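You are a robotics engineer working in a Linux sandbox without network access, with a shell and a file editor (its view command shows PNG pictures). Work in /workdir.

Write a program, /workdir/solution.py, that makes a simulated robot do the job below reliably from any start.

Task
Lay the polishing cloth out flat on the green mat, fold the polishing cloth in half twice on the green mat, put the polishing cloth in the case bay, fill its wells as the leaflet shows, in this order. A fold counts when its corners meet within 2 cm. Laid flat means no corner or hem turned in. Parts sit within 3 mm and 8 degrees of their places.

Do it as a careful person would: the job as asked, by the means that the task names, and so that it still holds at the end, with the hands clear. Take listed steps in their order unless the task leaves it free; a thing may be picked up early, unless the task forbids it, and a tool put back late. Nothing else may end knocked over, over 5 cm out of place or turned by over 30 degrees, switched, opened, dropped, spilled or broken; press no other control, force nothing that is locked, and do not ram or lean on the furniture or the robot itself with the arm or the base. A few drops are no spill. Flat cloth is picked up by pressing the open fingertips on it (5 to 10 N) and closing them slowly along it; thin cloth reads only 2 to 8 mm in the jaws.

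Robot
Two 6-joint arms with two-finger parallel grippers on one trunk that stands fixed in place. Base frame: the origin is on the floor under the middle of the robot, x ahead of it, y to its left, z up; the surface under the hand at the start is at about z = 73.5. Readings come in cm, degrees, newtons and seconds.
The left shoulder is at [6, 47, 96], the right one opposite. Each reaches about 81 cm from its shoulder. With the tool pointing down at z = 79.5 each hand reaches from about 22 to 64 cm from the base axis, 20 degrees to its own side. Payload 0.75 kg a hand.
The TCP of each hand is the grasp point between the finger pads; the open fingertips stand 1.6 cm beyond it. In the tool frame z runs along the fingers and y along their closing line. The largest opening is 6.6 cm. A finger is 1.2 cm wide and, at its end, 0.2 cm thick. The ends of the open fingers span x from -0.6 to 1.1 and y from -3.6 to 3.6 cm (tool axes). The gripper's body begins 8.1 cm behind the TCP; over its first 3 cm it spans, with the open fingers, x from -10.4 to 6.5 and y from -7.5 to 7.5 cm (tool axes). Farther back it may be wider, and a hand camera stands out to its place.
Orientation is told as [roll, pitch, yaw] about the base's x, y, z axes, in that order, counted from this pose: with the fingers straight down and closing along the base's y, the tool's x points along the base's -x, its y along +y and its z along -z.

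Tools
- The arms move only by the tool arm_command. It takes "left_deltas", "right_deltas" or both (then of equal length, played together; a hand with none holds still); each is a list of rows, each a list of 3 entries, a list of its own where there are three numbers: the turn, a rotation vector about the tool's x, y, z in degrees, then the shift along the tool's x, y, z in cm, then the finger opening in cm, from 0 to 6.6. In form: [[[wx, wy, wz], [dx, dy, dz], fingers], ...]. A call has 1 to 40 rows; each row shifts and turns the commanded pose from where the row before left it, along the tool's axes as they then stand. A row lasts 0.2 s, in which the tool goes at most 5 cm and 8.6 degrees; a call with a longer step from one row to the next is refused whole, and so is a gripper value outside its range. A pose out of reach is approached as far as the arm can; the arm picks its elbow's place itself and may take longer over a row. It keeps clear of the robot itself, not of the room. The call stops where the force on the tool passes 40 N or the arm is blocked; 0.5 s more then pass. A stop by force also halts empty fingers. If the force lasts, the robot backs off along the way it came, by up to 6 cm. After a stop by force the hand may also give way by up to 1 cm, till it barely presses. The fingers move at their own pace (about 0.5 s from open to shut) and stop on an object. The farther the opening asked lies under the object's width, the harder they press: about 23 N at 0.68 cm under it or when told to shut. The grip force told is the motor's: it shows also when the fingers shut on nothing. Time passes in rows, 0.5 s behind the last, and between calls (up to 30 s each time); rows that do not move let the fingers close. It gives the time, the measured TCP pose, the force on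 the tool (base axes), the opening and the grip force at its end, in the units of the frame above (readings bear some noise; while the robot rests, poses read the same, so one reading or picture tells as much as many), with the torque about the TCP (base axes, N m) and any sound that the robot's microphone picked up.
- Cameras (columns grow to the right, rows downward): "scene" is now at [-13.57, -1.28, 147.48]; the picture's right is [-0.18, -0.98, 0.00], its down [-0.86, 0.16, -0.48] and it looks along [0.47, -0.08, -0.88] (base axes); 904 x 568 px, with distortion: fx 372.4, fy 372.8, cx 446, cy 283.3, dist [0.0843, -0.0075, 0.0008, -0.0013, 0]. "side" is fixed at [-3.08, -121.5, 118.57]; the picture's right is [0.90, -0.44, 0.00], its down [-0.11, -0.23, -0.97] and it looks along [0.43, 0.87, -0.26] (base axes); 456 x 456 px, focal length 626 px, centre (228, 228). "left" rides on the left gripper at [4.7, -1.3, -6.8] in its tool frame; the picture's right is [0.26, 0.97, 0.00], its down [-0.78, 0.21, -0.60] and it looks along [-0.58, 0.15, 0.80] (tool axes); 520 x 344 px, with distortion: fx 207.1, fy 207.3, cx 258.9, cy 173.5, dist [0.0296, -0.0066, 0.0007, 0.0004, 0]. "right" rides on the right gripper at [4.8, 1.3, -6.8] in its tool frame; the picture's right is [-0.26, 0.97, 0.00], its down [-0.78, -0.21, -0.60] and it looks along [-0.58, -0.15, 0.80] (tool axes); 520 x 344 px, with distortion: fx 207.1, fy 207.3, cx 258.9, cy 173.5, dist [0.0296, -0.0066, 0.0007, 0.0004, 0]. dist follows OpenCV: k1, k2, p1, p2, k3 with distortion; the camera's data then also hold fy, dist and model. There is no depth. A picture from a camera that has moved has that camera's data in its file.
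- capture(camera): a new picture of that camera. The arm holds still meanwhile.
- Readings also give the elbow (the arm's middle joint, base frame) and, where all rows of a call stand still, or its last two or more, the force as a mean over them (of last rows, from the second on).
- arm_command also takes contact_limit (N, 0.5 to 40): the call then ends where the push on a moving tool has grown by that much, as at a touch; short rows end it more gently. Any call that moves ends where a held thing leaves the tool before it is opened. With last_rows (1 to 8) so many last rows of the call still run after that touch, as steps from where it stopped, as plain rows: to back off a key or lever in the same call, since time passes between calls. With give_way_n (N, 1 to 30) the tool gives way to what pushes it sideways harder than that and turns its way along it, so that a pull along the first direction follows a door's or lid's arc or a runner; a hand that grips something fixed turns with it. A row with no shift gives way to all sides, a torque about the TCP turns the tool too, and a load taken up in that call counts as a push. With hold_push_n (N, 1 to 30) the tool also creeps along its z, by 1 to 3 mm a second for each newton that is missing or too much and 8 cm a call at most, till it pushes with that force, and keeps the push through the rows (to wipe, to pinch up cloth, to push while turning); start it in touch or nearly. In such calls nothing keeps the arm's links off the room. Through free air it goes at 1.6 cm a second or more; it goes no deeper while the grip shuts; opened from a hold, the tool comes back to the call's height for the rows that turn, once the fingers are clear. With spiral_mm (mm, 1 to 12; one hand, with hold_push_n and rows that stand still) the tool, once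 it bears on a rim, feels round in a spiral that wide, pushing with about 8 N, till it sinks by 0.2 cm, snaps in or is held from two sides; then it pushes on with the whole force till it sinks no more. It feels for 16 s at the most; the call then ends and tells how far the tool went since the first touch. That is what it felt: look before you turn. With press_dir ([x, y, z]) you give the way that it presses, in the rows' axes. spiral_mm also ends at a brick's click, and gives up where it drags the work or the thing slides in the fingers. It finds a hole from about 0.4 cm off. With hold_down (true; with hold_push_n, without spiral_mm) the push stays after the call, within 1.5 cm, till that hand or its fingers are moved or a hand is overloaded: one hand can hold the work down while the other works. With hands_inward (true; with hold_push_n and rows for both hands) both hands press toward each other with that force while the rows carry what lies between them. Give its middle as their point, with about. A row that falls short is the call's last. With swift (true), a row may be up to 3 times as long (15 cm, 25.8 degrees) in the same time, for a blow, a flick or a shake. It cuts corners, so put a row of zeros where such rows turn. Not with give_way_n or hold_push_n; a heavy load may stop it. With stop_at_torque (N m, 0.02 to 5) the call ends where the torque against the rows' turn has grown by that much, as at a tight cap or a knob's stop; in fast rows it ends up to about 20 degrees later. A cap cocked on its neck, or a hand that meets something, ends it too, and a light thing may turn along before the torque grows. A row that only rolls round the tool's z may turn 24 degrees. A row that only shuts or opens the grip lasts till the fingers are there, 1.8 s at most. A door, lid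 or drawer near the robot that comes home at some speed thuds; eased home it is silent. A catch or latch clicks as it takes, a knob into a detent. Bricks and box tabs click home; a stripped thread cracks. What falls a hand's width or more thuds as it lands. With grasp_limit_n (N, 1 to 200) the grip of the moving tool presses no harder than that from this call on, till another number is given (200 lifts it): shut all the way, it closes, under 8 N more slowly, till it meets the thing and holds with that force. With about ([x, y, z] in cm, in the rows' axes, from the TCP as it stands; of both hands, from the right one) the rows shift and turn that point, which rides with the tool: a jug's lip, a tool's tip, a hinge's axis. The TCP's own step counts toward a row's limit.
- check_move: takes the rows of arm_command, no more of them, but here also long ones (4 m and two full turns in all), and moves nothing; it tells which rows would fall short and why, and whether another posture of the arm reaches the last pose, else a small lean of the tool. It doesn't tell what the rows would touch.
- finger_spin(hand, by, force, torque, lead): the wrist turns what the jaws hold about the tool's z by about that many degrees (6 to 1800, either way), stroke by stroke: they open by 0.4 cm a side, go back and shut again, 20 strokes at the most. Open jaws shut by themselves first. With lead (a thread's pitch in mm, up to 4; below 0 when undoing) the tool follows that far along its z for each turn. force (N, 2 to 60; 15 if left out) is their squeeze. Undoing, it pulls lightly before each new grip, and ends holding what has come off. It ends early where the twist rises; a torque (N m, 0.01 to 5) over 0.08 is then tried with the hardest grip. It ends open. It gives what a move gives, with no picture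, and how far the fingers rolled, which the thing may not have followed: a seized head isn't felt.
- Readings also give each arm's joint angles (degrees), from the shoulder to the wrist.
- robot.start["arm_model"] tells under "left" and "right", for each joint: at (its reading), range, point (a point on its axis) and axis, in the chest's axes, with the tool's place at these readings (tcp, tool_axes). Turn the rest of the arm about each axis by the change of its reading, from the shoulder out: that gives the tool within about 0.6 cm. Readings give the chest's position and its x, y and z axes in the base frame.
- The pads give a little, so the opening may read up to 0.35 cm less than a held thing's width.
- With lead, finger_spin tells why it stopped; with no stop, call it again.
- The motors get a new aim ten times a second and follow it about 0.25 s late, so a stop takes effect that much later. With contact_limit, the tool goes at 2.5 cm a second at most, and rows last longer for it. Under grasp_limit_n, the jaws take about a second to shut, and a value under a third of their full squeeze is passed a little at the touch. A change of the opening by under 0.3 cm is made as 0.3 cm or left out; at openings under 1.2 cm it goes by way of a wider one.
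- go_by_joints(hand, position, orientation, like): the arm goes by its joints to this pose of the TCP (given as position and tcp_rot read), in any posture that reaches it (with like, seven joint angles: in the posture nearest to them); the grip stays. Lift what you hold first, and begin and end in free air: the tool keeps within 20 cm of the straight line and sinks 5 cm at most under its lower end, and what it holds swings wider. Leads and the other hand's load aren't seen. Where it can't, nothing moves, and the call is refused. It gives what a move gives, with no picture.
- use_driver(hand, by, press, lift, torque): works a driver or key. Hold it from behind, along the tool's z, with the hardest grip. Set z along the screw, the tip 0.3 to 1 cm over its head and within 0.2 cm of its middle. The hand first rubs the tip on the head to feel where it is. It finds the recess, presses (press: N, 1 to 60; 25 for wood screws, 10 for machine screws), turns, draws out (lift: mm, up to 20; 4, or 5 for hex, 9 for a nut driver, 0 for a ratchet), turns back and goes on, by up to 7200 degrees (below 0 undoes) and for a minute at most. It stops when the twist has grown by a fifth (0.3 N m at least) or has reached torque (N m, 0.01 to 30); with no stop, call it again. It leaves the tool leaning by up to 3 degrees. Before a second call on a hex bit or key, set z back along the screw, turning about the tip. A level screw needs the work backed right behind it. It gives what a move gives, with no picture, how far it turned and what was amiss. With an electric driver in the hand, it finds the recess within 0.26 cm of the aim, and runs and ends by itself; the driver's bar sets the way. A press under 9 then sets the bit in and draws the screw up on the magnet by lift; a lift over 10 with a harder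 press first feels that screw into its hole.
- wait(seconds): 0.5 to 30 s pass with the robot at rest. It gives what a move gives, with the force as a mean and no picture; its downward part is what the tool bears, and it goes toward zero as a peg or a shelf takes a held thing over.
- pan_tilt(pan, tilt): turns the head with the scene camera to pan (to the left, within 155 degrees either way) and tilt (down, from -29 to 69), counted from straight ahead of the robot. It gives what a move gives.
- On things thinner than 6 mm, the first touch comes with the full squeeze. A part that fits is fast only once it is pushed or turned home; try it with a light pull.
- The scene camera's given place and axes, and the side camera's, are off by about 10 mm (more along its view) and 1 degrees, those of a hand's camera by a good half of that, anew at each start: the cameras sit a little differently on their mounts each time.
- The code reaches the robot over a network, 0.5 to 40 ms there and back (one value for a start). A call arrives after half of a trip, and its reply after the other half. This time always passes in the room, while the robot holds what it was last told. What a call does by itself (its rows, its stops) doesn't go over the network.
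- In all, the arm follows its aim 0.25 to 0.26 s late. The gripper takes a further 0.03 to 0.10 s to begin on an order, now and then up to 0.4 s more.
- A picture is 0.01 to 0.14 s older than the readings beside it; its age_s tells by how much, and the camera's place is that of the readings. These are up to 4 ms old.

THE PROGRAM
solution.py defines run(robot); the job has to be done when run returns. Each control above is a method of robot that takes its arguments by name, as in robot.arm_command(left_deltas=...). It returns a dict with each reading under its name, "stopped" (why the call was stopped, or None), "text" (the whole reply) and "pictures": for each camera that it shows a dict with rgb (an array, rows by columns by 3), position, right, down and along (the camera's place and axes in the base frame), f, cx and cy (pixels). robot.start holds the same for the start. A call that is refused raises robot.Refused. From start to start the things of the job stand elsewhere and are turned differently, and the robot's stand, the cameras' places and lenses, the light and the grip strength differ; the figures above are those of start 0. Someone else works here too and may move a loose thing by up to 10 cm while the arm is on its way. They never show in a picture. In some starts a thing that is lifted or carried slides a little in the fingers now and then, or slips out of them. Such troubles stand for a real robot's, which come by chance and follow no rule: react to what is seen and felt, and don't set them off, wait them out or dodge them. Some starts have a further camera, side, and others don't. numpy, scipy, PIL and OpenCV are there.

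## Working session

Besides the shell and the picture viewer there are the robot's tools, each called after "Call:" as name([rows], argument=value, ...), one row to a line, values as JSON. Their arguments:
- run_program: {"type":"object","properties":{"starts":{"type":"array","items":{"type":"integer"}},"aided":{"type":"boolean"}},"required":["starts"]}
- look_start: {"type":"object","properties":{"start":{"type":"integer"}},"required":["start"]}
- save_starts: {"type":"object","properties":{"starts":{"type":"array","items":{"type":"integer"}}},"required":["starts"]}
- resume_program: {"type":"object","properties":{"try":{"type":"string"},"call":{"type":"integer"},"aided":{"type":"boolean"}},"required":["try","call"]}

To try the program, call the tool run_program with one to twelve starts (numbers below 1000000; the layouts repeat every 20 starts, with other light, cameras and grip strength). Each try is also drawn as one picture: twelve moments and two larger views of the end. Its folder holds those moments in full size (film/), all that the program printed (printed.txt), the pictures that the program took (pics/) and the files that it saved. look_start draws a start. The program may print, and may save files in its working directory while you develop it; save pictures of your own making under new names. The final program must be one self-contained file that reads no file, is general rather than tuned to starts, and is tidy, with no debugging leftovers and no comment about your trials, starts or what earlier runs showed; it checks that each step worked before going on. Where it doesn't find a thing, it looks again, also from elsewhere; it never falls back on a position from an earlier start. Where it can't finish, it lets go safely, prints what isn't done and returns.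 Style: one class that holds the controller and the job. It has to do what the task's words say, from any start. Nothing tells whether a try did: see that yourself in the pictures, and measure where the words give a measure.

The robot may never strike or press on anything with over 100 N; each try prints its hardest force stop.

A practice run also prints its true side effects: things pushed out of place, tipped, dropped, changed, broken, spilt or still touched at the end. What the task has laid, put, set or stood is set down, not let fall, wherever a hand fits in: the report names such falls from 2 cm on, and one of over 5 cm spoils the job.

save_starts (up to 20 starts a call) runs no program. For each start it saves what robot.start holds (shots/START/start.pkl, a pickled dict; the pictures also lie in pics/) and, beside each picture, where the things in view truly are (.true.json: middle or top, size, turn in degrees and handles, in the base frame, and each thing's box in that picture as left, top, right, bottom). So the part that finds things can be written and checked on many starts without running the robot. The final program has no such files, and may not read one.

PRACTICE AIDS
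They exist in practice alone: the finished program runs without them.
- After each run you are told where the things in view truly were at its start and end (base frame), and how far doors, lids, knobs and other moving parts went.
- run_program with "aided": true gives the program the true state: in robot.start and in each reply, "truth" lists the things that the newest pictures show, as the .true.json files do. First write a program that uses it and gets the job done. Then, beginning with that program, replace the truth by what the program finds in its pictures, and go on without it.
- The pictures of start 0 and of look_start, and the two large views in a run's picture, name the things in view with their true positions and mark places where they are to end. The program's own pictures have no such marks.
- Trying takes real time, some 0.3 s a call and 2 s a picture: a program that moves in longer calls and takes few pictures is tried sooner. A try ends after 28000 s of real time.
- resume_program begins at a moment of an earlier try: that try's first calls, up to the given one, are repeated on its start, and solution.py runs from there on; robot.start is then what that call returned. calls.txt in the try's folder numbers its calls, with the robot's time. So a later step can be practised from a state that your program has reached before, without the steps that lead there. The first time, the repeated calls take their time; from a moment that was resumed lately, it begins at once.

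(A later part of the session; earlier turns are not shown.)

Call:
run_program(starts=[740,742,744,746,747,750,751,753,756,757,758,759], aided=true)

```text
start 740: the program ran to its end; ended at 243 s after 177 calls; force stops 0; side effects: none; picture: runs/113_start740/film.png
truly, at the start (base frame, cm): polishing cloth middle [51.6, 38.3, 74.9], its own corners [[55.9, 45.3, 72.0], [48.5, 39.8, 73.6], [42.4, 30.1, 73.6], [62.6, 35.7, 73.6]], 27% lying open; green mat top [51.0, 6.0, 73.7], turned -90.0 degrees; case bay top [56.5, -25.0, 73.9], turned -90.0 degrees; lens spray middle [32.7, -27.9, 77.9], turned 76.0 degrees; dust blower middle [41.3, -27.1, 77.9], turned -83.0 degrees; swab tube middle [33.2, -17.2, 77.3], turned -169.0 degrees; dusting brush middle [42.0, -33.3, 77.1], turned -109.0 degrees; grease pot middle [41.3, -20.6, 75.3], turned 159.0 degrees; colour filter middle [36.6, -38.0, 75.1], turned -121.0 degrees; colour filter middle [49.3, -49.5, 75.1], turned 172.0 degrees; optics care case middle [56.5, -30.0, 74.7], turned -90.0 degrees; narrow copper plate middle [37.0, -49.5, 74.9], turned -90.0 degrees
truly, at the end (base frame, cm): polishing cloth middle [40.4, 7.0, 74.3], its own corners [[43.7, 23.2, 73.8], [44.6, 1.3, 73.8], [44.3, -7.4, 73.8], [47.6, 20.6, 74.1]], 44% lying open; green mat top [51.0, 6.0, 73.7], turned -90.0 degrees; case bay top [56.5, -25.0, 73.9], turned -90.0 degrees; lens spray middle [32.7, -27.9, 77.9], turned 76.0 degrees; dust blower middle [41.3, -27.1, 77.9], turned -83.0 degrees; swab tube middle [33.2, -17.2, 77.3], turned -169.0 degrees; dusting brush middle [42.0, -33.3, 77.1], turned -109.0 degrees; grease pot middle [41.3, -20.6, 75.3], turned 159.0 degrees; colour filter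 middle [36.6, -38.0, 75.1], turned -121.0 degrees; colour filter middle [49.3, -49.5, 75.1], turned 172.0 degrees; narrow copper plate middle [37.0, -49.5, 74.9], turned -90.0 degrees; wide copper plate middle [37.0, -54.5, 74.9], turned -90.0 degrees; plate rest middle [37.0, -58.5, 74.1], turned 0.0 degrees; wide copper plate middle [37.0, -61.3, 74.9], turned -90.0 degrees; narrow copper plate middle [37.0, -66.7, 74.9], turned -90.0 degrees; lower cell frame middle [47.0, -60.0, 74.1], turned -90.0 degrees

start 742: the program ran to its end; ended at 290 s after 229 calls; force stops 1, the hardest at 40 N; side effects: none; picture: runs/113_start742/film.png
truly, at the start (base frame, cm): polishing cloth middle [46.0, 44.3, 74.4], its own corners [[39.5, 51.6, 64.7], [42.0, 45.5, 73.6], [42.3, 31.7, 73.6], [52.9, 46.0, 73.8]], 24% lying open; green mat top [46.0, 11.0, 73.7], turned -90.0 degrees; case bay top [51.5, -20.0, 73.9], turned -90.0 degrees; lens spray middle [27.3, -31.8, 77.9], turned 96.0 degrees; dust blower middle [34.7, -25.2, 77.9], turned -6.0 degrees; swab tube middle [39.6, -44.9, 77.3], turned 174.0 degrees; dusting brush middle [33.4, -31.0, 77.1], turned 93.0 degrees; grease pot middle [27.3, -12.3, 75.3], turned -8.0 degrees; colour filter middle [34.8, -18.8, 75.1], turned -117.0 degrees; colour filter middle [34.9, -37.1, 75.1], turned 33.0 degrees; optics care case middle [51.5, -25.0, 74.7], turned -90.0 degrees; narrow copper plate middle [32.0, -44.5, 74.9], turned -90.0 degrees; wide copper plate middle [32.0, -49.5, 74.9], turned -90.0 degrees; plate rest middle [32.0, -53.5, 74.1], turned 0.0 degrees; lower cell frame middle [42.0, -55.0, 74.1], turned -90.0 degrees; leaflet middle [77.0, -18.2, 86.8], turned -90.0 degrees
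truly, at the end (base frame, cm): polishing cloth middle [37.7, -1.6, 74.3], its own corners [[31.1, -8.3, 73.8], [30.7, -6.9, 73.8], [30.1, -8.4, 75.9], [33.0, -9.2, 73.6]], 27% lying open; green mat top [46.0, 11.0, 73.7], turned -90.0 degrees; case bay top [51.5, -20.0, 73.9], turned -90.0 degrees; lens spray middle [27.3, -31.8, 77.9], turned 96.0 degrees; dust blower middle [34.7, -25.2, 77.9], turned -6.0 degrees; swab tube middle [39.6, -44.9, 77.3], turned 174.0 degrees; dusting brush middle [33.4, -31.0, 77.1], turned 93.0 degrees; grease pot middle [27.3, -12.3, 75.3], turned -8.0 degrees; colour filter middle [34.8, -18.8, 75.1], turned -117.0 degrees; colour filter middle [34.9, -37.1, 75.1], turned 33.0 degrees; narrow copper plate middle [32.0, -44.5, 74.9], turned -90.0 degrees; wide copper plate middle [32.0, -49.5, 74.9], turned -90.0 degrees; wide copper plate middle [32.0, -56.3, 74.9], turned -90.0 degrees; plate rest middle [32.0, -53.5, 74.1], turned 0.0 degrees; narrow copper plate middle [32.0, -61.7, 74.9], turned -90.0 degrees; lower cell frame middle [42.0, -55.0, 74.1], turned -90.0 degrees

start 744: the program ran to its end; ended at 245 s after 193 calls; force stops 0; side effects: none; picture: runs/113_start744/film.png
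truly, at the start (base frame, cm): polishing cloth middle [50.1, 27.2, 75.3], its own corners [[50.8, 34.2, 73.6], [46.3, 26.8, 73.6], [49.2, 13.9, 73.8], [59.5, 32.4, 73.6]], 26% lying open; green mat top [51.0, 1.0, 73.7], turned -90.0 degrees; case bay top [56.5, -30.0, 73.9], turned -90.0 degrees; lens spray middle [31.9, -44.8, 77.9], turned -91.0 degrees; dust blower middle [39.4, -31.6, 77.9], turned 161.0 degrees; swab tube middle [41.1, -40.1, 77.3], turned 78.0 degrees; dusting brush middle [38.8, -25.9, 77.1], turned -176.0 degrees; grease pot middle [33.8, -20.1, 75.3], turned -129.0 degrees; colour filter middle [33.2, -39.1, 75.1], turned -27.0 degrees; colour filter middle [32.5, -31.4, 75.1], turned -113.0 degrees; optics care case middle [56.5, -35.0, 74.7], turned -90.0 degrees; narrow copper plate middle [37.0, -54.5, 74.9], turned -90.0 degrees; leaflet middle [79.9, -35.2, 86.8], turned -96.0 degrees; wide copper plate middle [37.0, -59.5, 74.9], turned -90.0 degrees; lower cell frame middle [47.0, -65.0, 74.1], turned -90.0 degrees; plate rest middle [37.0, -63.5, 74.1], turned 0.0 degrees
truly, at the end (base frame, cm): polishing cloth middle [47.1, -2.7, 74.6], its own corners [[39.3, -8.9, 73.8], [39.9, -7.7, 74.0], [38.4, -8.4, 75.0], [45.3, -12.8, 74.2]], 27% lying open; green mat top [51.0, 1.0, 73.7], turned -90.0 degrees; case bay top [56.5, -30.0, 73.9], turned -90.0 degrees; lens spray middle [31.9, -44.8, 77.9], turned -91.0 degrees; dust blower middle [39.4, -31.6, 77.9], turned 161.0 degrees; swab tube middle [41.1, -40.1, 77.3], turned 78.0 degrees; dusting brush middle [38.8, -25.9, 77.1], turned -176.0 degrees; grease pot middle [33.8, -20.1, 75.3], turned -129.0 degrees; colour filter middle [33.2, -39.1, 75.1], turned -27.0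 degrees; colour filter middle [32.5, -31.4, 75.1], turned -113.0 degrees; narrow copper plate middle [37.0, -54.5, 74.9], turned -90.0 degrees; wide copper plate middle [37.0, -59.5, 74.9], turned -90.0 degrees; plate rest middle [37.0, -63.5, 74.1], turned 0.0 degrees; wide copper plate middle [37.0, -66.3, 74.9], turned -90.0 degrees; narrow copper plate middle [37.0, -71.7, 74.9], turned -90.0 degrees; lower cell frame middle [47.0, -65.0, 74.1], turned -90.0 degrees

start 746: the program ran to its end; ended at 282 s after 227 calls; force stops 0; side effects: none; picture: runs/113_start746/film.png
truly, at the start (base frame, cm): polishing cloth middle [48.8, 33.4, 75.1], its own corners [[54.1, 39.4, 74.1], [46.3, 36.4, 73.6], [38.2, 24.5, 73.8], [60.5, 33.7, 73.6]], 31% lying open; green mat top [46.0, 6.0, 73.7], turned -90.0 degrees; case bay top [51.5, -25.0, 73.9], turned -90.0 degrees; lens spray middle [27.2, -37.0, 77.9], turned 3.0 degrees; dust blower middle [35.7, -38.6, 77.9], turned -172.0 degrees; swab tube middle [27.4, -18.0, 77.3], turned 63.0 degrees; dusting brush middle [33.2, -16.8, 77.1], turned 59.0 degrees; grease pot middle [36.1, -29.6, 75.3], turned 61.0 degrees; colour filter middle [42.9, -48.6, 75.1], turned 167.0 degrees; colour filter middle [29.4, -22.8, 75.1], turned -178.0 degrees; optics care case middle [51.5, -30.0, 74.7], turned -90.0 degrees; narrow copper plate middle [32.0, -49.5, 74.9], turned -90.0 degrees; wide copper plate middle [32.0, -54.5, 74.9], turned -90.0 degrees
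truly, at the end (base frame, cm): polishing cloth middle [36.0, -3.7, 74.4], its own corners [[28.5, -9.1, 73.8], [27.1, -9.2, 73.7], [28.2, -10.3, 74.3], [34.8, -10.8, 73.8]], 28% lying open; green mat top [46.0, 6.0, 73.7], turned -90.0 degrees; case bay top [51.5, -25.0, 73.9], turned -90.0 degrees; lens spray middle [27.2, -37.0, 77.9], turned 3.0 degrees; dust blower middle [35.7, -38.6, 77.9], turned -172.0 degrees; swab tube middle [27.4, -18.0, 77.3], turned 63.0 degrees; dusting brush middle [33.2, -16.8, 77.1], turned 59.0 degrees; grease pot middle [36.1, -29.6, 75.3], turned 61.0 degrees; colour filter middle [42.9, -48.6, 75.1], turned 167.0 degrees; colour filter middle [29.4, -22.8, 75.1], turned -178.0 degrees; narrow copper plate middle [32.0, -49.5, 74.9], turned -90.0 degrees; wide copper plate middle [32.0, -54.5, 74.9], turned -90.0 degrees; plate rest middle [32.0, -58.5, 74.1], turned 0.0 degrees; wide copper plate middle [32.0, -61.3, 74.9], turned -90.0 degrees; narrow copper plate middle [32.0, -66.7, 74.9], turned -90.0 degrees; lower cell frame middle [42.0, -60.0, 74.1], turned -90.0 degrees

start 747: the program ran to its end; ended at 252 s after 178 calls; force stops 0; side effects: none; picture: runs/113_start747/film.png
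truly, at the start (base frame, cm): polishing cloth middle [44.8, 22.6, 75.2], its own corners [[48.9, 28.4, 74.7], [41.8, 24.7, 73.6], [36.3, 14.6, 73.8], [55.6, 21.6, 73.6]], 25% lying open; green mat top [51.0, -4.0, 73.7], turned -90.0 degrees; case bay top [56.5, -35.0, 73.9], turned -90.0 degrees; lens spray middle [33.5, -46.0, 77.9], turned -143.0 degrees; dust blower middle [41.6, -35.1, 77.9], turned -109.0 degrees; swab tube middle [30.6, -26.1, 77.3], turned -20.0 degrees; dusting brush middle [32.9, -50.8, 77.1], turned 14.0 degrees; grease pot middle [36.7, -27.6, 75.3], turned 53.0 degrees; colour filter middle [40.0, -41.1, 75.1], turned -78.0 degrees; colour filter middle [34.5, -39.5, 75.1], turned -114.0 degrees; optics care case middle [56.5, -40.0, 74.7], turned -90.0 degrees; narrow copper plate middle [37.0, -59.5, 74.9], turned -90.0 degrees; leaflet middle [81.0, -27.8, 86.8], turned -91.0 degrees; wide copper plate middle [37.0, -64.5, 74.9], turned -90.0 degrees
truly, at the end (base frame, cm): polishing cloth middle [43.7, 4.3, 74.4], its own corners [[52.6, 17.2, 73.8], [44.2, 0.4, 74.3], [44.4, -2.8, 73.8], [51.2, 17.5, 73.7]], 40% lying open; green mat top [51.0, -4.0, 73.7], turned -90.0 degrees; case bay top [56.5, -35.0, 73.9], turned -90.0 degrees; lens spray middle [33.5, -46.0, 77.9], turned -143.0 degrees; dust blower middle [41.6, -35.1, 77.9], turned -109.0 degrees; swab tube middle [30.6, -26.1, 77.3], turned -20.0 degrees; dusting brush middle [32.9, -50.8, 77.1], turned 14.0 degrees; grease pot middle [36.7, -27.6, 75.3], turned 53.0 degrees; colour filter middle [40.0, -41.1, 75.1], turned -78.0 degrees; colour filter middle [34.5, -39.5, 75.1], turned -114.0 degrees; narrow copper plate middle [37.0, -59.5, 74.9], turned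 -90.0 degrees; wide copper plate middle [37.0, -64.5, 74.9], turned -90.0 degrees; plate rest middle [37.0, -68.5, 74.1], turned 0.0 degrees; wide copper plate middle [37.0, -71.3, 74.9], turned -90.0 degrees; narrow copper plate middle [37.0, -76.7, 74.9], turned -90.0 degrees; lower cell frame middle [47.0, -70.0, 74.1], turned -90.0 degrees

start 750: the program ran to its end; ended at 303 s after 230 calls; force stops 1, the hardest at 40 N; side effects: none; picture: runs/113_start750/film.png
truly, at the start (base frame, cm): polishing cloth middle [52.9, 33.4, 75.2], its own corners [[55.7, 40.6, 74.0], [49.8, 33.8, 73.6], [48.8, 22.7, 73.8], [61.7, 35.8, 73.6]], 23% lying open; green mat top [46.0, 11.0, 73.7], turned -90.0 degrees; case bay top [51.5, -20.0, 73.9], turned -90.0 degrees; lens spray middle [38.0, -10.2, 77.9], turned 1.0 degrees; dust blower middle [35.4, -16.2, 77.9], turned -94.0 degrees; swab tube middle [35.5, -36.8, 77.3], turned -8.0 degrees; dusting brush middle [28.3, -29.5, 77.1], turned -26.0 degrees; grease pot middle [29.6, -22.3, 75.3], turned -70.0 degrees; colour filter middle [34.4, -31.9, 75.1], turned 98.0 degrees; colour filter middle [28.8, -14.8, 75.1], turned 86.0 degrees; optics care case middle [51.5, -25.0, 74.7], turned -90.0 degrees; narrow copper plate middle [32.0, -44.5, 74.9], turned -90.0 degrees
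truly, at the end (base frame, cm): polishing cloth middle [38.9, 13.3, 74.7], its own corners [[40.0, 28.5, 74.2], [41.7, 9.0, 73.9], [40.5, 9.3, 73.8], [43.8, 27.4, 74.9]], 36% lying open; green mat top [46.0, 11.0, 73.7], turned -90.0 degrees; case bay top [51.5, -20.0, 73.9], turned -90.0 degrees; lens spray middle [38.0, -10.2, 77.9], turned 1.0 degrees; dust blower middle [35.4, -16.2, 77.9], turned -94.0 degrees; swab tube middle [35.5, -36.8, 77.3], turned -8.0 degrees; dusting brush middle [28.3, -29.5, 77.1], turned -26.0 degrees; grease pot middle [29.6, -22.3, 75.3], turned -70.0 degrees; colour filter middle [34.4, -31.9, 75.1], turned 98.0 degrees; colour filter middle [28.8, -14.8, 75.1], turned 86.0 degrees; narrow copper plate middle [32.0, -44.5, 74.9], turned -90.0 degrees; wide copper plate middle [32.0, -49.5, 74.9], turned -90.0 degrees; wide copper plate middle [32.0, -56.3, 74.9], turned -90.0 degrees; plate rest middle [32.0, -53.5, 74.1], turned 0.0 degrees; narrow copper plate middle [32.0, -61.7, 74.9], turned -90.0 degrees; lower cell frame middle [42.0, -55.0, 74.1], turned -90.0 degrees

start 751: the program ran to its end; ended at 320 s after 240 calls; force stops 2, the hardest at 40 N; side effects: none; picture: runs/113_start751/film.png
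truly, at the start (base frame, cm): polishing cloth middle [51.0, 36.2, 75.2], its own corners [[56.3, 41.8, 74.3], [47.6, 38.7, 73.6], [40.8, 27.7, 73.9], [62.0, 33.2, 73.6]], 28% lying open; green mat top [51.0, 11.0, 73.7], turned -90.0 degrees; case bay top [56.5, -20.0, 73.9], turned -90.0 degrees; lens spray middle [39.1, -21.0, 77.9], turned -94.0 degrees; dust blower middle [41.4, -31.5, 77.9], turned 17.0 degrees; swab tube middle [43.1, -42.2, 77.3], turned -54.0 degrees; dusting brush middle [41.6, -13.8, 77.1], turned -69.0 degrees; grease pot middle [49.8, -44.0, 75.3], turned 5.0 degrees; colour filter middle [32.0, -37.3, 75.1], turned -30.0 degrees; colour filter middle [35.0, -28.5, 75.1], turned -117.0 degrees; narrow copper plate middle [37.0, -44.5, 74.9], turned -90.0 degrees; optics care case middle [56.5, -25.0, 74.7], turned -90.0 degrees; wide copper plate middle [37.0, -49.5, 74.9], turned -90.0 degrees; plate rest middle [37.0, -53.5, 74.1], turned 0.0 degrees; wide copper plate middle [37.0, -56.3, 74.9], turned -90.0 degrees; lower cell frame middle [47.0, -55.0, 74.1], turned -90.0 degrees
truly, at the end (base frame, cm): polishing cloth middle [40.1, 10.0, 74.5], its own corners [[40.4, 25.3, 73.8], [46.0, 5.8, 73.8], [46.1, 4.3, 73.9], [46.1, 23.0, 73.8]], 36% lying open; green mat top [51.0, 11.0, 73.7], turned -90.0 degrees; case bay top [56.5, -20.0, 73.9], turned -90.0 degrees; lens spray middle [39.1, -21.0, 77.9], turned -94.0 degrees; dust blower middle [41.4, -31.5, 77.9], turned 17.0 degrees; swab tube middle [43.1, -42.2, 77.3], turned -54.0 degrees; dusting brush middle [41.6, -13.8, 77.1], turned -69.0 degrees; grease pot middle [49.8, -44.0, 75.3], turned 5.0 degrees; colour filter middle [32.0, -37.3, 75.1], turned -30.0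 degrees; colour filter middle [35.0, -28.5, 75.1], turned -117.0 degrees; narrow copper plate middle [37.0, -44.5, 74.9], turned -90.0 degrees; wide copper plate middle [37.0, -49.5, 74.9], turned -90.0 degrees; wide copper plate middle [37.0, -56.3, 74.9], turned -90.0 degrees; plate rest middle [37.0, -53.5, 74.1], turned 0.0 degrees; narrow copper plate middle [37.0, -61.7, 74.9], turned -90.0 degrees; lower cell frame middle [47.0, -55.0, 74.1], turned -90.0 degrees

start 753: the program ran to its end; ended at 331 s after 239 calls; force stops 0; side effects: none; picture: runs/113_start753/film.png
truly, at the start (base frame, cm): polishing cloth middle [50.3, 35.8, 75.2], its own corners [[53.8, 40.3, 74.3], [46.8, 37.6, 73.6], [42.0, 27.9, 73.8], [62.1, 34.9, 73.6]], 27% lying open; green mat top [51.0, 11.0, 73.7], turned -90.0 degrees; case bay top [56.5, -20.0, 73.9], turned -90.0 degrees; lens spray middle [37.1, -23.0, 77.9], turned 18.0 degrees; dust blower middle [42.6, -17.0, 77.9], turned 162.0 degrees; swab tube middle [53.9, -43.8, 77.3], turned -106.0 degrees; dusting brush middle [34.7, -36.2, 77.1], turned 60.0 degrees; grease pot middle [32.2, -12.0, 75.3], turned -5.0 degrees; colour filter middle [40.2, -37.9, 75.1], turned -55.0 degrees; colour filter middle [41.6, -10.9, 75.1], turned -88.0 degrees; narrow copper plate middle [37.0, -44.5, 74.9], turned -90.0 degrees; optics care case middle [56.5, -25.0, 74.7], turned -90.0 degrees
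truly, at the end (base frame, cm): polishing cloth middle [41.6, 11.3, 74.5], its own corners [[42.8, 27.8, 74.3], [43.7, 5.2, 74.9], [43.1, 5.0, 75.1], [49.1, 24.8, 73.8]], 41% lying open; green mat top [51.0, 11.0, 73.7], turned -90.0 degrees; case bay top [56.5, -20.0, 73.9], turned -90.0 degrees; lens spray middle [37.1, -23.0, 77.9], turned 18.0 degrees; dust blower middle [42.6, -17.0, 77.9], turned 162.0 degrees; swab tube middle [53.9, -43.8, 77.3], turned -106.0 degrees; dusting brush middle [34.7, -36.2, 77.1], turned 60.0 degrees; grease pot middle [32.2, -12.0, 75.3], turned -5.0 degrees; colour filter middle [40.2, -37.9, 75.1], turned -55.0 degrees; colour filter middle [41.6, -10.9, 75.1], turned -88.0 degrees; narrow copper plate middle [37.0, -44.5, 74.9], turned -90.0 degrees; wide copper plate middle [37.0, -49.5, 74.9], turned -90.0 degrees; wide copper plate middle [37.0, -56.3, 74.9], turned -90.0 degrees; plate rest middle [37.0, -53.5, 74.1], turned 0.0 degrees; narrow copper plate middle [37.0, -61.7, 74.9], turned -90.0 degrees; lower cell frame middle [47.0, -55.0, 74.1], turned -90.0 degrees

start 756: the program ran to its end; ended at 290 s after 237 calls; force stops 1, the hardest at 40 N; side effects: none; picture: runs/113_start756/film.png
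truly, at the start (base frame, cm): polishing cloth middle [53.9, 31.5, 75.1], its own corners [[58.1, 37.3, 74.4], [50.8, 34.1, 73.6], [44.6, 22.0, 73.8], [65.3, 31.5, 73.6]], 29% lying open; green mat top [51.0, 6.0, 73.7], turned -90.0 degrees; case bay top [56.5, -25.0, 73.9], turned -90.0 degrees; lens spray middle [40.6, -23.8, 77.9], turned 167.0 degrees; dust blower middle [41.1, -33.0, 77.9], turned -13.0 degrees; swab tube middle [41.8, -40.3, 77.3], turned -88.0 degrees; dusting brush middle [33.5, -27.0, 77.1], turned 90.0 degrees; grease pot middle [31.8, -33.6, 75.3], turned 25.0 degrees; colour filter middle [59.1, -48.8, 75.1], turned -75.0 degrees; colour filter middle [41.3, -15.7, 75.1], turned 53.0 degrees; optics care case middle [56.5, -30.0, 74.7], turned -90.0 degrees; narrow copper plate middle [37.0, -49.5, 74.9], turned -90.0 degrees
truly, at the end (base frame, cm): polishing cloth middle [44.4, -2.0, 74.4], its own corners [[35.8, -6.4, 73.8], [36.2, -6.8, 73.8], [34.5, -6.1, 74.4], [43.3, -10.5, 73.8]], 28% lying open; green mat top [51.0, 6.0, 73.7], turned -90.0 degrees; case bay top [56.5, -25.0, 73.9], turned -90.0 degrees; lens spray middle [40.6, -23.8, 77.9], turned 167.0 degrees; dust blower middle [41.1, -33.0, 77.9], turned -13.0 degrees; swab tube middle [41.8, -40.3, 77.3], turned -88.0 degrees; dusting brush middle [33.5, -27.0, 77.1], turned 90.0 degrees; grease pot middle [31.8, -33.6, 75.3], turned 25.0 degrees; colour filter middle [59.1, -48.8, 75.1], turned -75.0 degrees; colour filter middle [41.3, -15.7, 75.1], turned 53.0 degrees; narrow copper plate middle [37.0, -49.5, 74.9], turned -90.0 degrees; wide copper plate middle [37.0, -54.5, 74.9], turned -90.0 degrees; plate rest middle [37.0, -58.5, 74.1], turned 0.0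 degrees; wide copper plate middle [37.0, -61.3, 74.9], turned -90.0 degrees; narrow copper plate middle [37.0, -66.7, 74.9], turned -90.0 degrees; lower cell frame middle [47.0, -60.0, 74.1], turned -90.0 degrees

start 757: the program ran to its end; ended at 342 s after 280 calls; force stops 0; side effects: none; picture: runs/113_start757/film.png
truly, at the start (base frame, cm): polishing cloth middle [44.2, 39.7, 74.5], its own corners [[40.0, 45.6, 63.8], [41.1, 39.7, 73.6], [39.2, 27.4, 73.6], [52.0, 40.5, 73.6]], 22% lying open; green mat top [46.0, 6.0, 73.7], turned -90.0 degrees; case bay top [51.5, -25.0, 73.9], turned -90.0 degrees; lens spray middle [26.7, -16.2, 77.9], turned -145.0 degrees; dust blower middle [31.6, -36.1, 77.9], turned 172.0 degrees; swab tube middle [31.1, -28.8, 77.3], turned 33.0 degrees; dusting brush middle [38.8, -39.2, 77.1], turned -89.0 degrees; grease pot middle [33.9, -17.9, 75.3], turned -84.0 degrees; colour filter middle [27.8, -42.2, 75.1], turned -81.0 degrees; colour filter middle [36.6, -24.0, 75.1], turned -114.0 degrees; optics care case middle [51.5, -30.0, 74.7], turned -90.0 degrees
truly, at the end (base frame, cm): polishing cloth middle [38.0, -2.4, 74.2], its own corners [[32.1, -8.5, 73.8], [31.3, -8.8, 73.9], [30.4, -9.5, 73.8], [30.3, -9.6, 74.9]], 27% lying open; green mat top [46.0, 6.0, 73.7], turned -90.0 degrees; case bay top [51.5, -25.0, 73.9], turned -90.0 degrees; lens spray middle [26.7, -16.2, 77.9], turned -145.0 degrees; dust blower middle [31.6, -36.1, 77.9], turned 172.0 degrees; swab tube middle [31.1, -28.8, 77.3], turned 33.0 degrees; dusting brush middle [38.8, -39.2, 77.1], turned -89.0 degrees; grease pot middle [33.9, -17.9, 75.3], turned -84.0 degrees; colour filter middle [27.8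, -42.2, 75.1], turned -81.0 degrees; colour filter middle [36.6, -24.0, 75.1], turned -114.0 degrees; narrow copper plate middle [32.0, -49.5, 74.9], turned -90.0 degrees; wide copper plate middle [32.0, -54.5, 74.9], turned -90.0 degrees; plate rest middle [32.0, -58.5, 74.1], turned 0.0 degrees; wide copper plate middle [32.0, -61.3, 74.9], turned -90.0 degrees; narrow copper plate middle [32.0, -66.7, 74.9], turned -90.0 degrees; lower cell frame middle [42.0, -60.0, 74.1], turned -90.0 degrees

start 758: the program ran to its end; ended at 310 s after 220 calls; force stops 1, the hardest at 40 N; side effects: none; picture: runs/113_start758/film.png
truly, at the start (base frame, cm): polishing cloth middle [54.7, 29.1, 75.2], its own corners [[58.4, 35.3, 74.8], [51.5, 30.9, 73.6], [46.8, 17.5, 73.8], [65.4, 31.6, 73.6]], 29% lying open; green mat top [51.0, 1.0, 73.7], turned -90.0 degrees; case bay top [56.5, -30.0, 73.9], turned -90.0 degrees; lens spray middle [42.5, -37.4, 77.9], turned -29.0 degrees; dust blower middle [39.7, -30.0, 77.9], turned 77.0 degrees; swab tube middle [30.9, -32.7, 77.3], turned 176.0 degrees; dusting brush middle [33.3, -27.3, 77.1], turned 138.0 degrees; grease pot middle [33.4, -38.2, 75.3], turned -158.0 degrees; colour filter middle [34.6, -45.6, 75.1], turned -137.0 degrees; colour filter middle [37.0, -22.0, 75.1], turned 104.0 degrees; optics care case middle [56.5, -35.0, 74.7], turned -90.0 degrees; narrow copper plate middle [37.0, -54.5, 74.9], turned -90.0 degrees; wide copper plate middle [37.0, -59.5, 74.9], turned -90.0 degrees
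truly, at the end (base frame, cm): polishing cloth middle [40.7, 8.6, 74.5], its own corners [[42.9, 23.0, 73.8], [43.1, 5.8, 73.8], [44.3, 4.4, 74.0], [47.9, 21.9, 73.6]], 38% lying open; green mat top [51.0, 1.0, 73.7], turned -90.0 degrees; case bay top [56.5, -30.0, 73.9], turned -90.0 degrees; lens spray middle [42.5, -37.4, 77.9], turned -29.0 degrees; dust blower middle [39.7, -30.0, 77.9], turned 77.0 degrees; swab tube middle [30.9, -32.7, 77.3], turned 176.0 degrees; dusting brush middle [33.3, -27.3, 77.1], turned 138.0 degrees; grease pot middle [33.4, -38.2, 75.3], turned -158.0 degrees; colour filter middle [34.6, -45.6, 75.1], turned -137.0 degrees; colour filter middle [37.0, -22.0, 75.1], turned 104.0 degrees; narrow copper plate middle [37.0, -54.5, 74.9], turned -90.0 degrees; wide copper plate middle [37.0, -59.5, 74.9], turned -90.0 degrees; plate rest middle [37.0, -63.5, 74.1], turned 0.0 degrees; wide copper plate middle [37.0, -66.3, 74.9], turned -90.0 degrees; narrow copper plate middle [37.0, -71.7, 74.9], turned -90.0 degrees; lower cell frame middle [47.0, -65.0, 74.1], turned -90.0 degrees

start 759: the program ran to its end; ended at 238 s after 183 calls; force stops 0; side effects: none; picture: runs/113_start759/film.png
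truly, at the start (base frame, cm): polishing cloth middle [54.1, 36.4, 74.0], its own corners [[49.9, 42.3, 64.3], [50.6, 35.6, 73.6], [52.3, 21.6, 73.6], [65.8, 40.3, 70.2]], 29% lying open; green mat top [51.0, 1.0, 73.7], turned -90.0 degrees; case bay top [56.5, -30.0, 73.9], turned -90.0 degrees; lens spray middle [33.3, -28.9, 77.9], turned -7.0 degrees; dust blower middle [39.3, -36.7, 77.9], turned -105.0 degrees; swab tube middle [30.3, -50.6, 77.3], turned -45.0 degrees; dusting brush middle [41.6, -29.7, 77.1], turned -76.0 degrees; grease pot middle [38.9, -44.9, 75.3], turned -172.0 degrees; colour filter middle [31.4, -34.9, 75.1], turned -80.0 degrees; colour filter middle [37.0, -22.0, 75.1], turned 81.0 degrees; narrow copper plate middle [37.0, -54.5, 74.9], turned -90.0 degrees; optics care case middle [56.5, -35.0, 74.7], turned -90.0 degrees; wide copper plate middle [37.0, -59.5, 74.9], turned -90.0 degrees; plate rest middle [37.0, -63.5, 74.1], turned 0.0 degrees; wide copper plate middle [37.0, -66.3, 74.9], turned -90.0 degrees; lower cell frame middle [47.0, -65.0, 74.1], turned -90.0 degrees
truly, at the end (base frame, cm): polishing cloth middle [44.7, -6.5, 74.6], its own corners [[36.3, -11.7, 73.8], [38.2, -10.7, 74.0], [36.8, -10.1, 74.0], [41.6, -16.4, 74.6]], 28% lying open; green mat top [51.0, 1.0, 73.7], turned -90.0 degrees; case bay top [56.5, -30.0, 73.9], turned -90.0 degrees; lens spray middle [33.3, -28.9, 77.9], turned -7.0 degrees; dust blower middle [39.3, -36.7, 77.9], turned -105.0 degrees; swab tube middle [30.3, -50.6, 77.3], turned -45.0 degrees; dusting brush middle [41.6, -29.7, 77.1], turned -76.0 degrees; grease pot middle [38.9, -44.9, 75.3], turned -172.0 degrees; colour filter middle [31.4, -34.9, 75.1], turned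 -80.0 degrees; colour filter middle [37.0, -22.0, 75.1], turned 81.0 degrees; narrow copper plate middle [37.0, -54.5, 74.9], turned -90.0 degrees; wide copper plate middle [37.0, -59.5, 74.9], turned -90.0 degrees; plate rest middle [37.0, -63.5, 74.1], turned 0.0 degrees; wide copper plate middle [37.0, -66.3, 74.9], turned -90.0 degrees; narrow copper plate middle [37.0, -71.7, 74.9], turned -90.0 degrees; lower cell frame middle [47.0, -65.0, 74.1], turned -90.0 degrees
```

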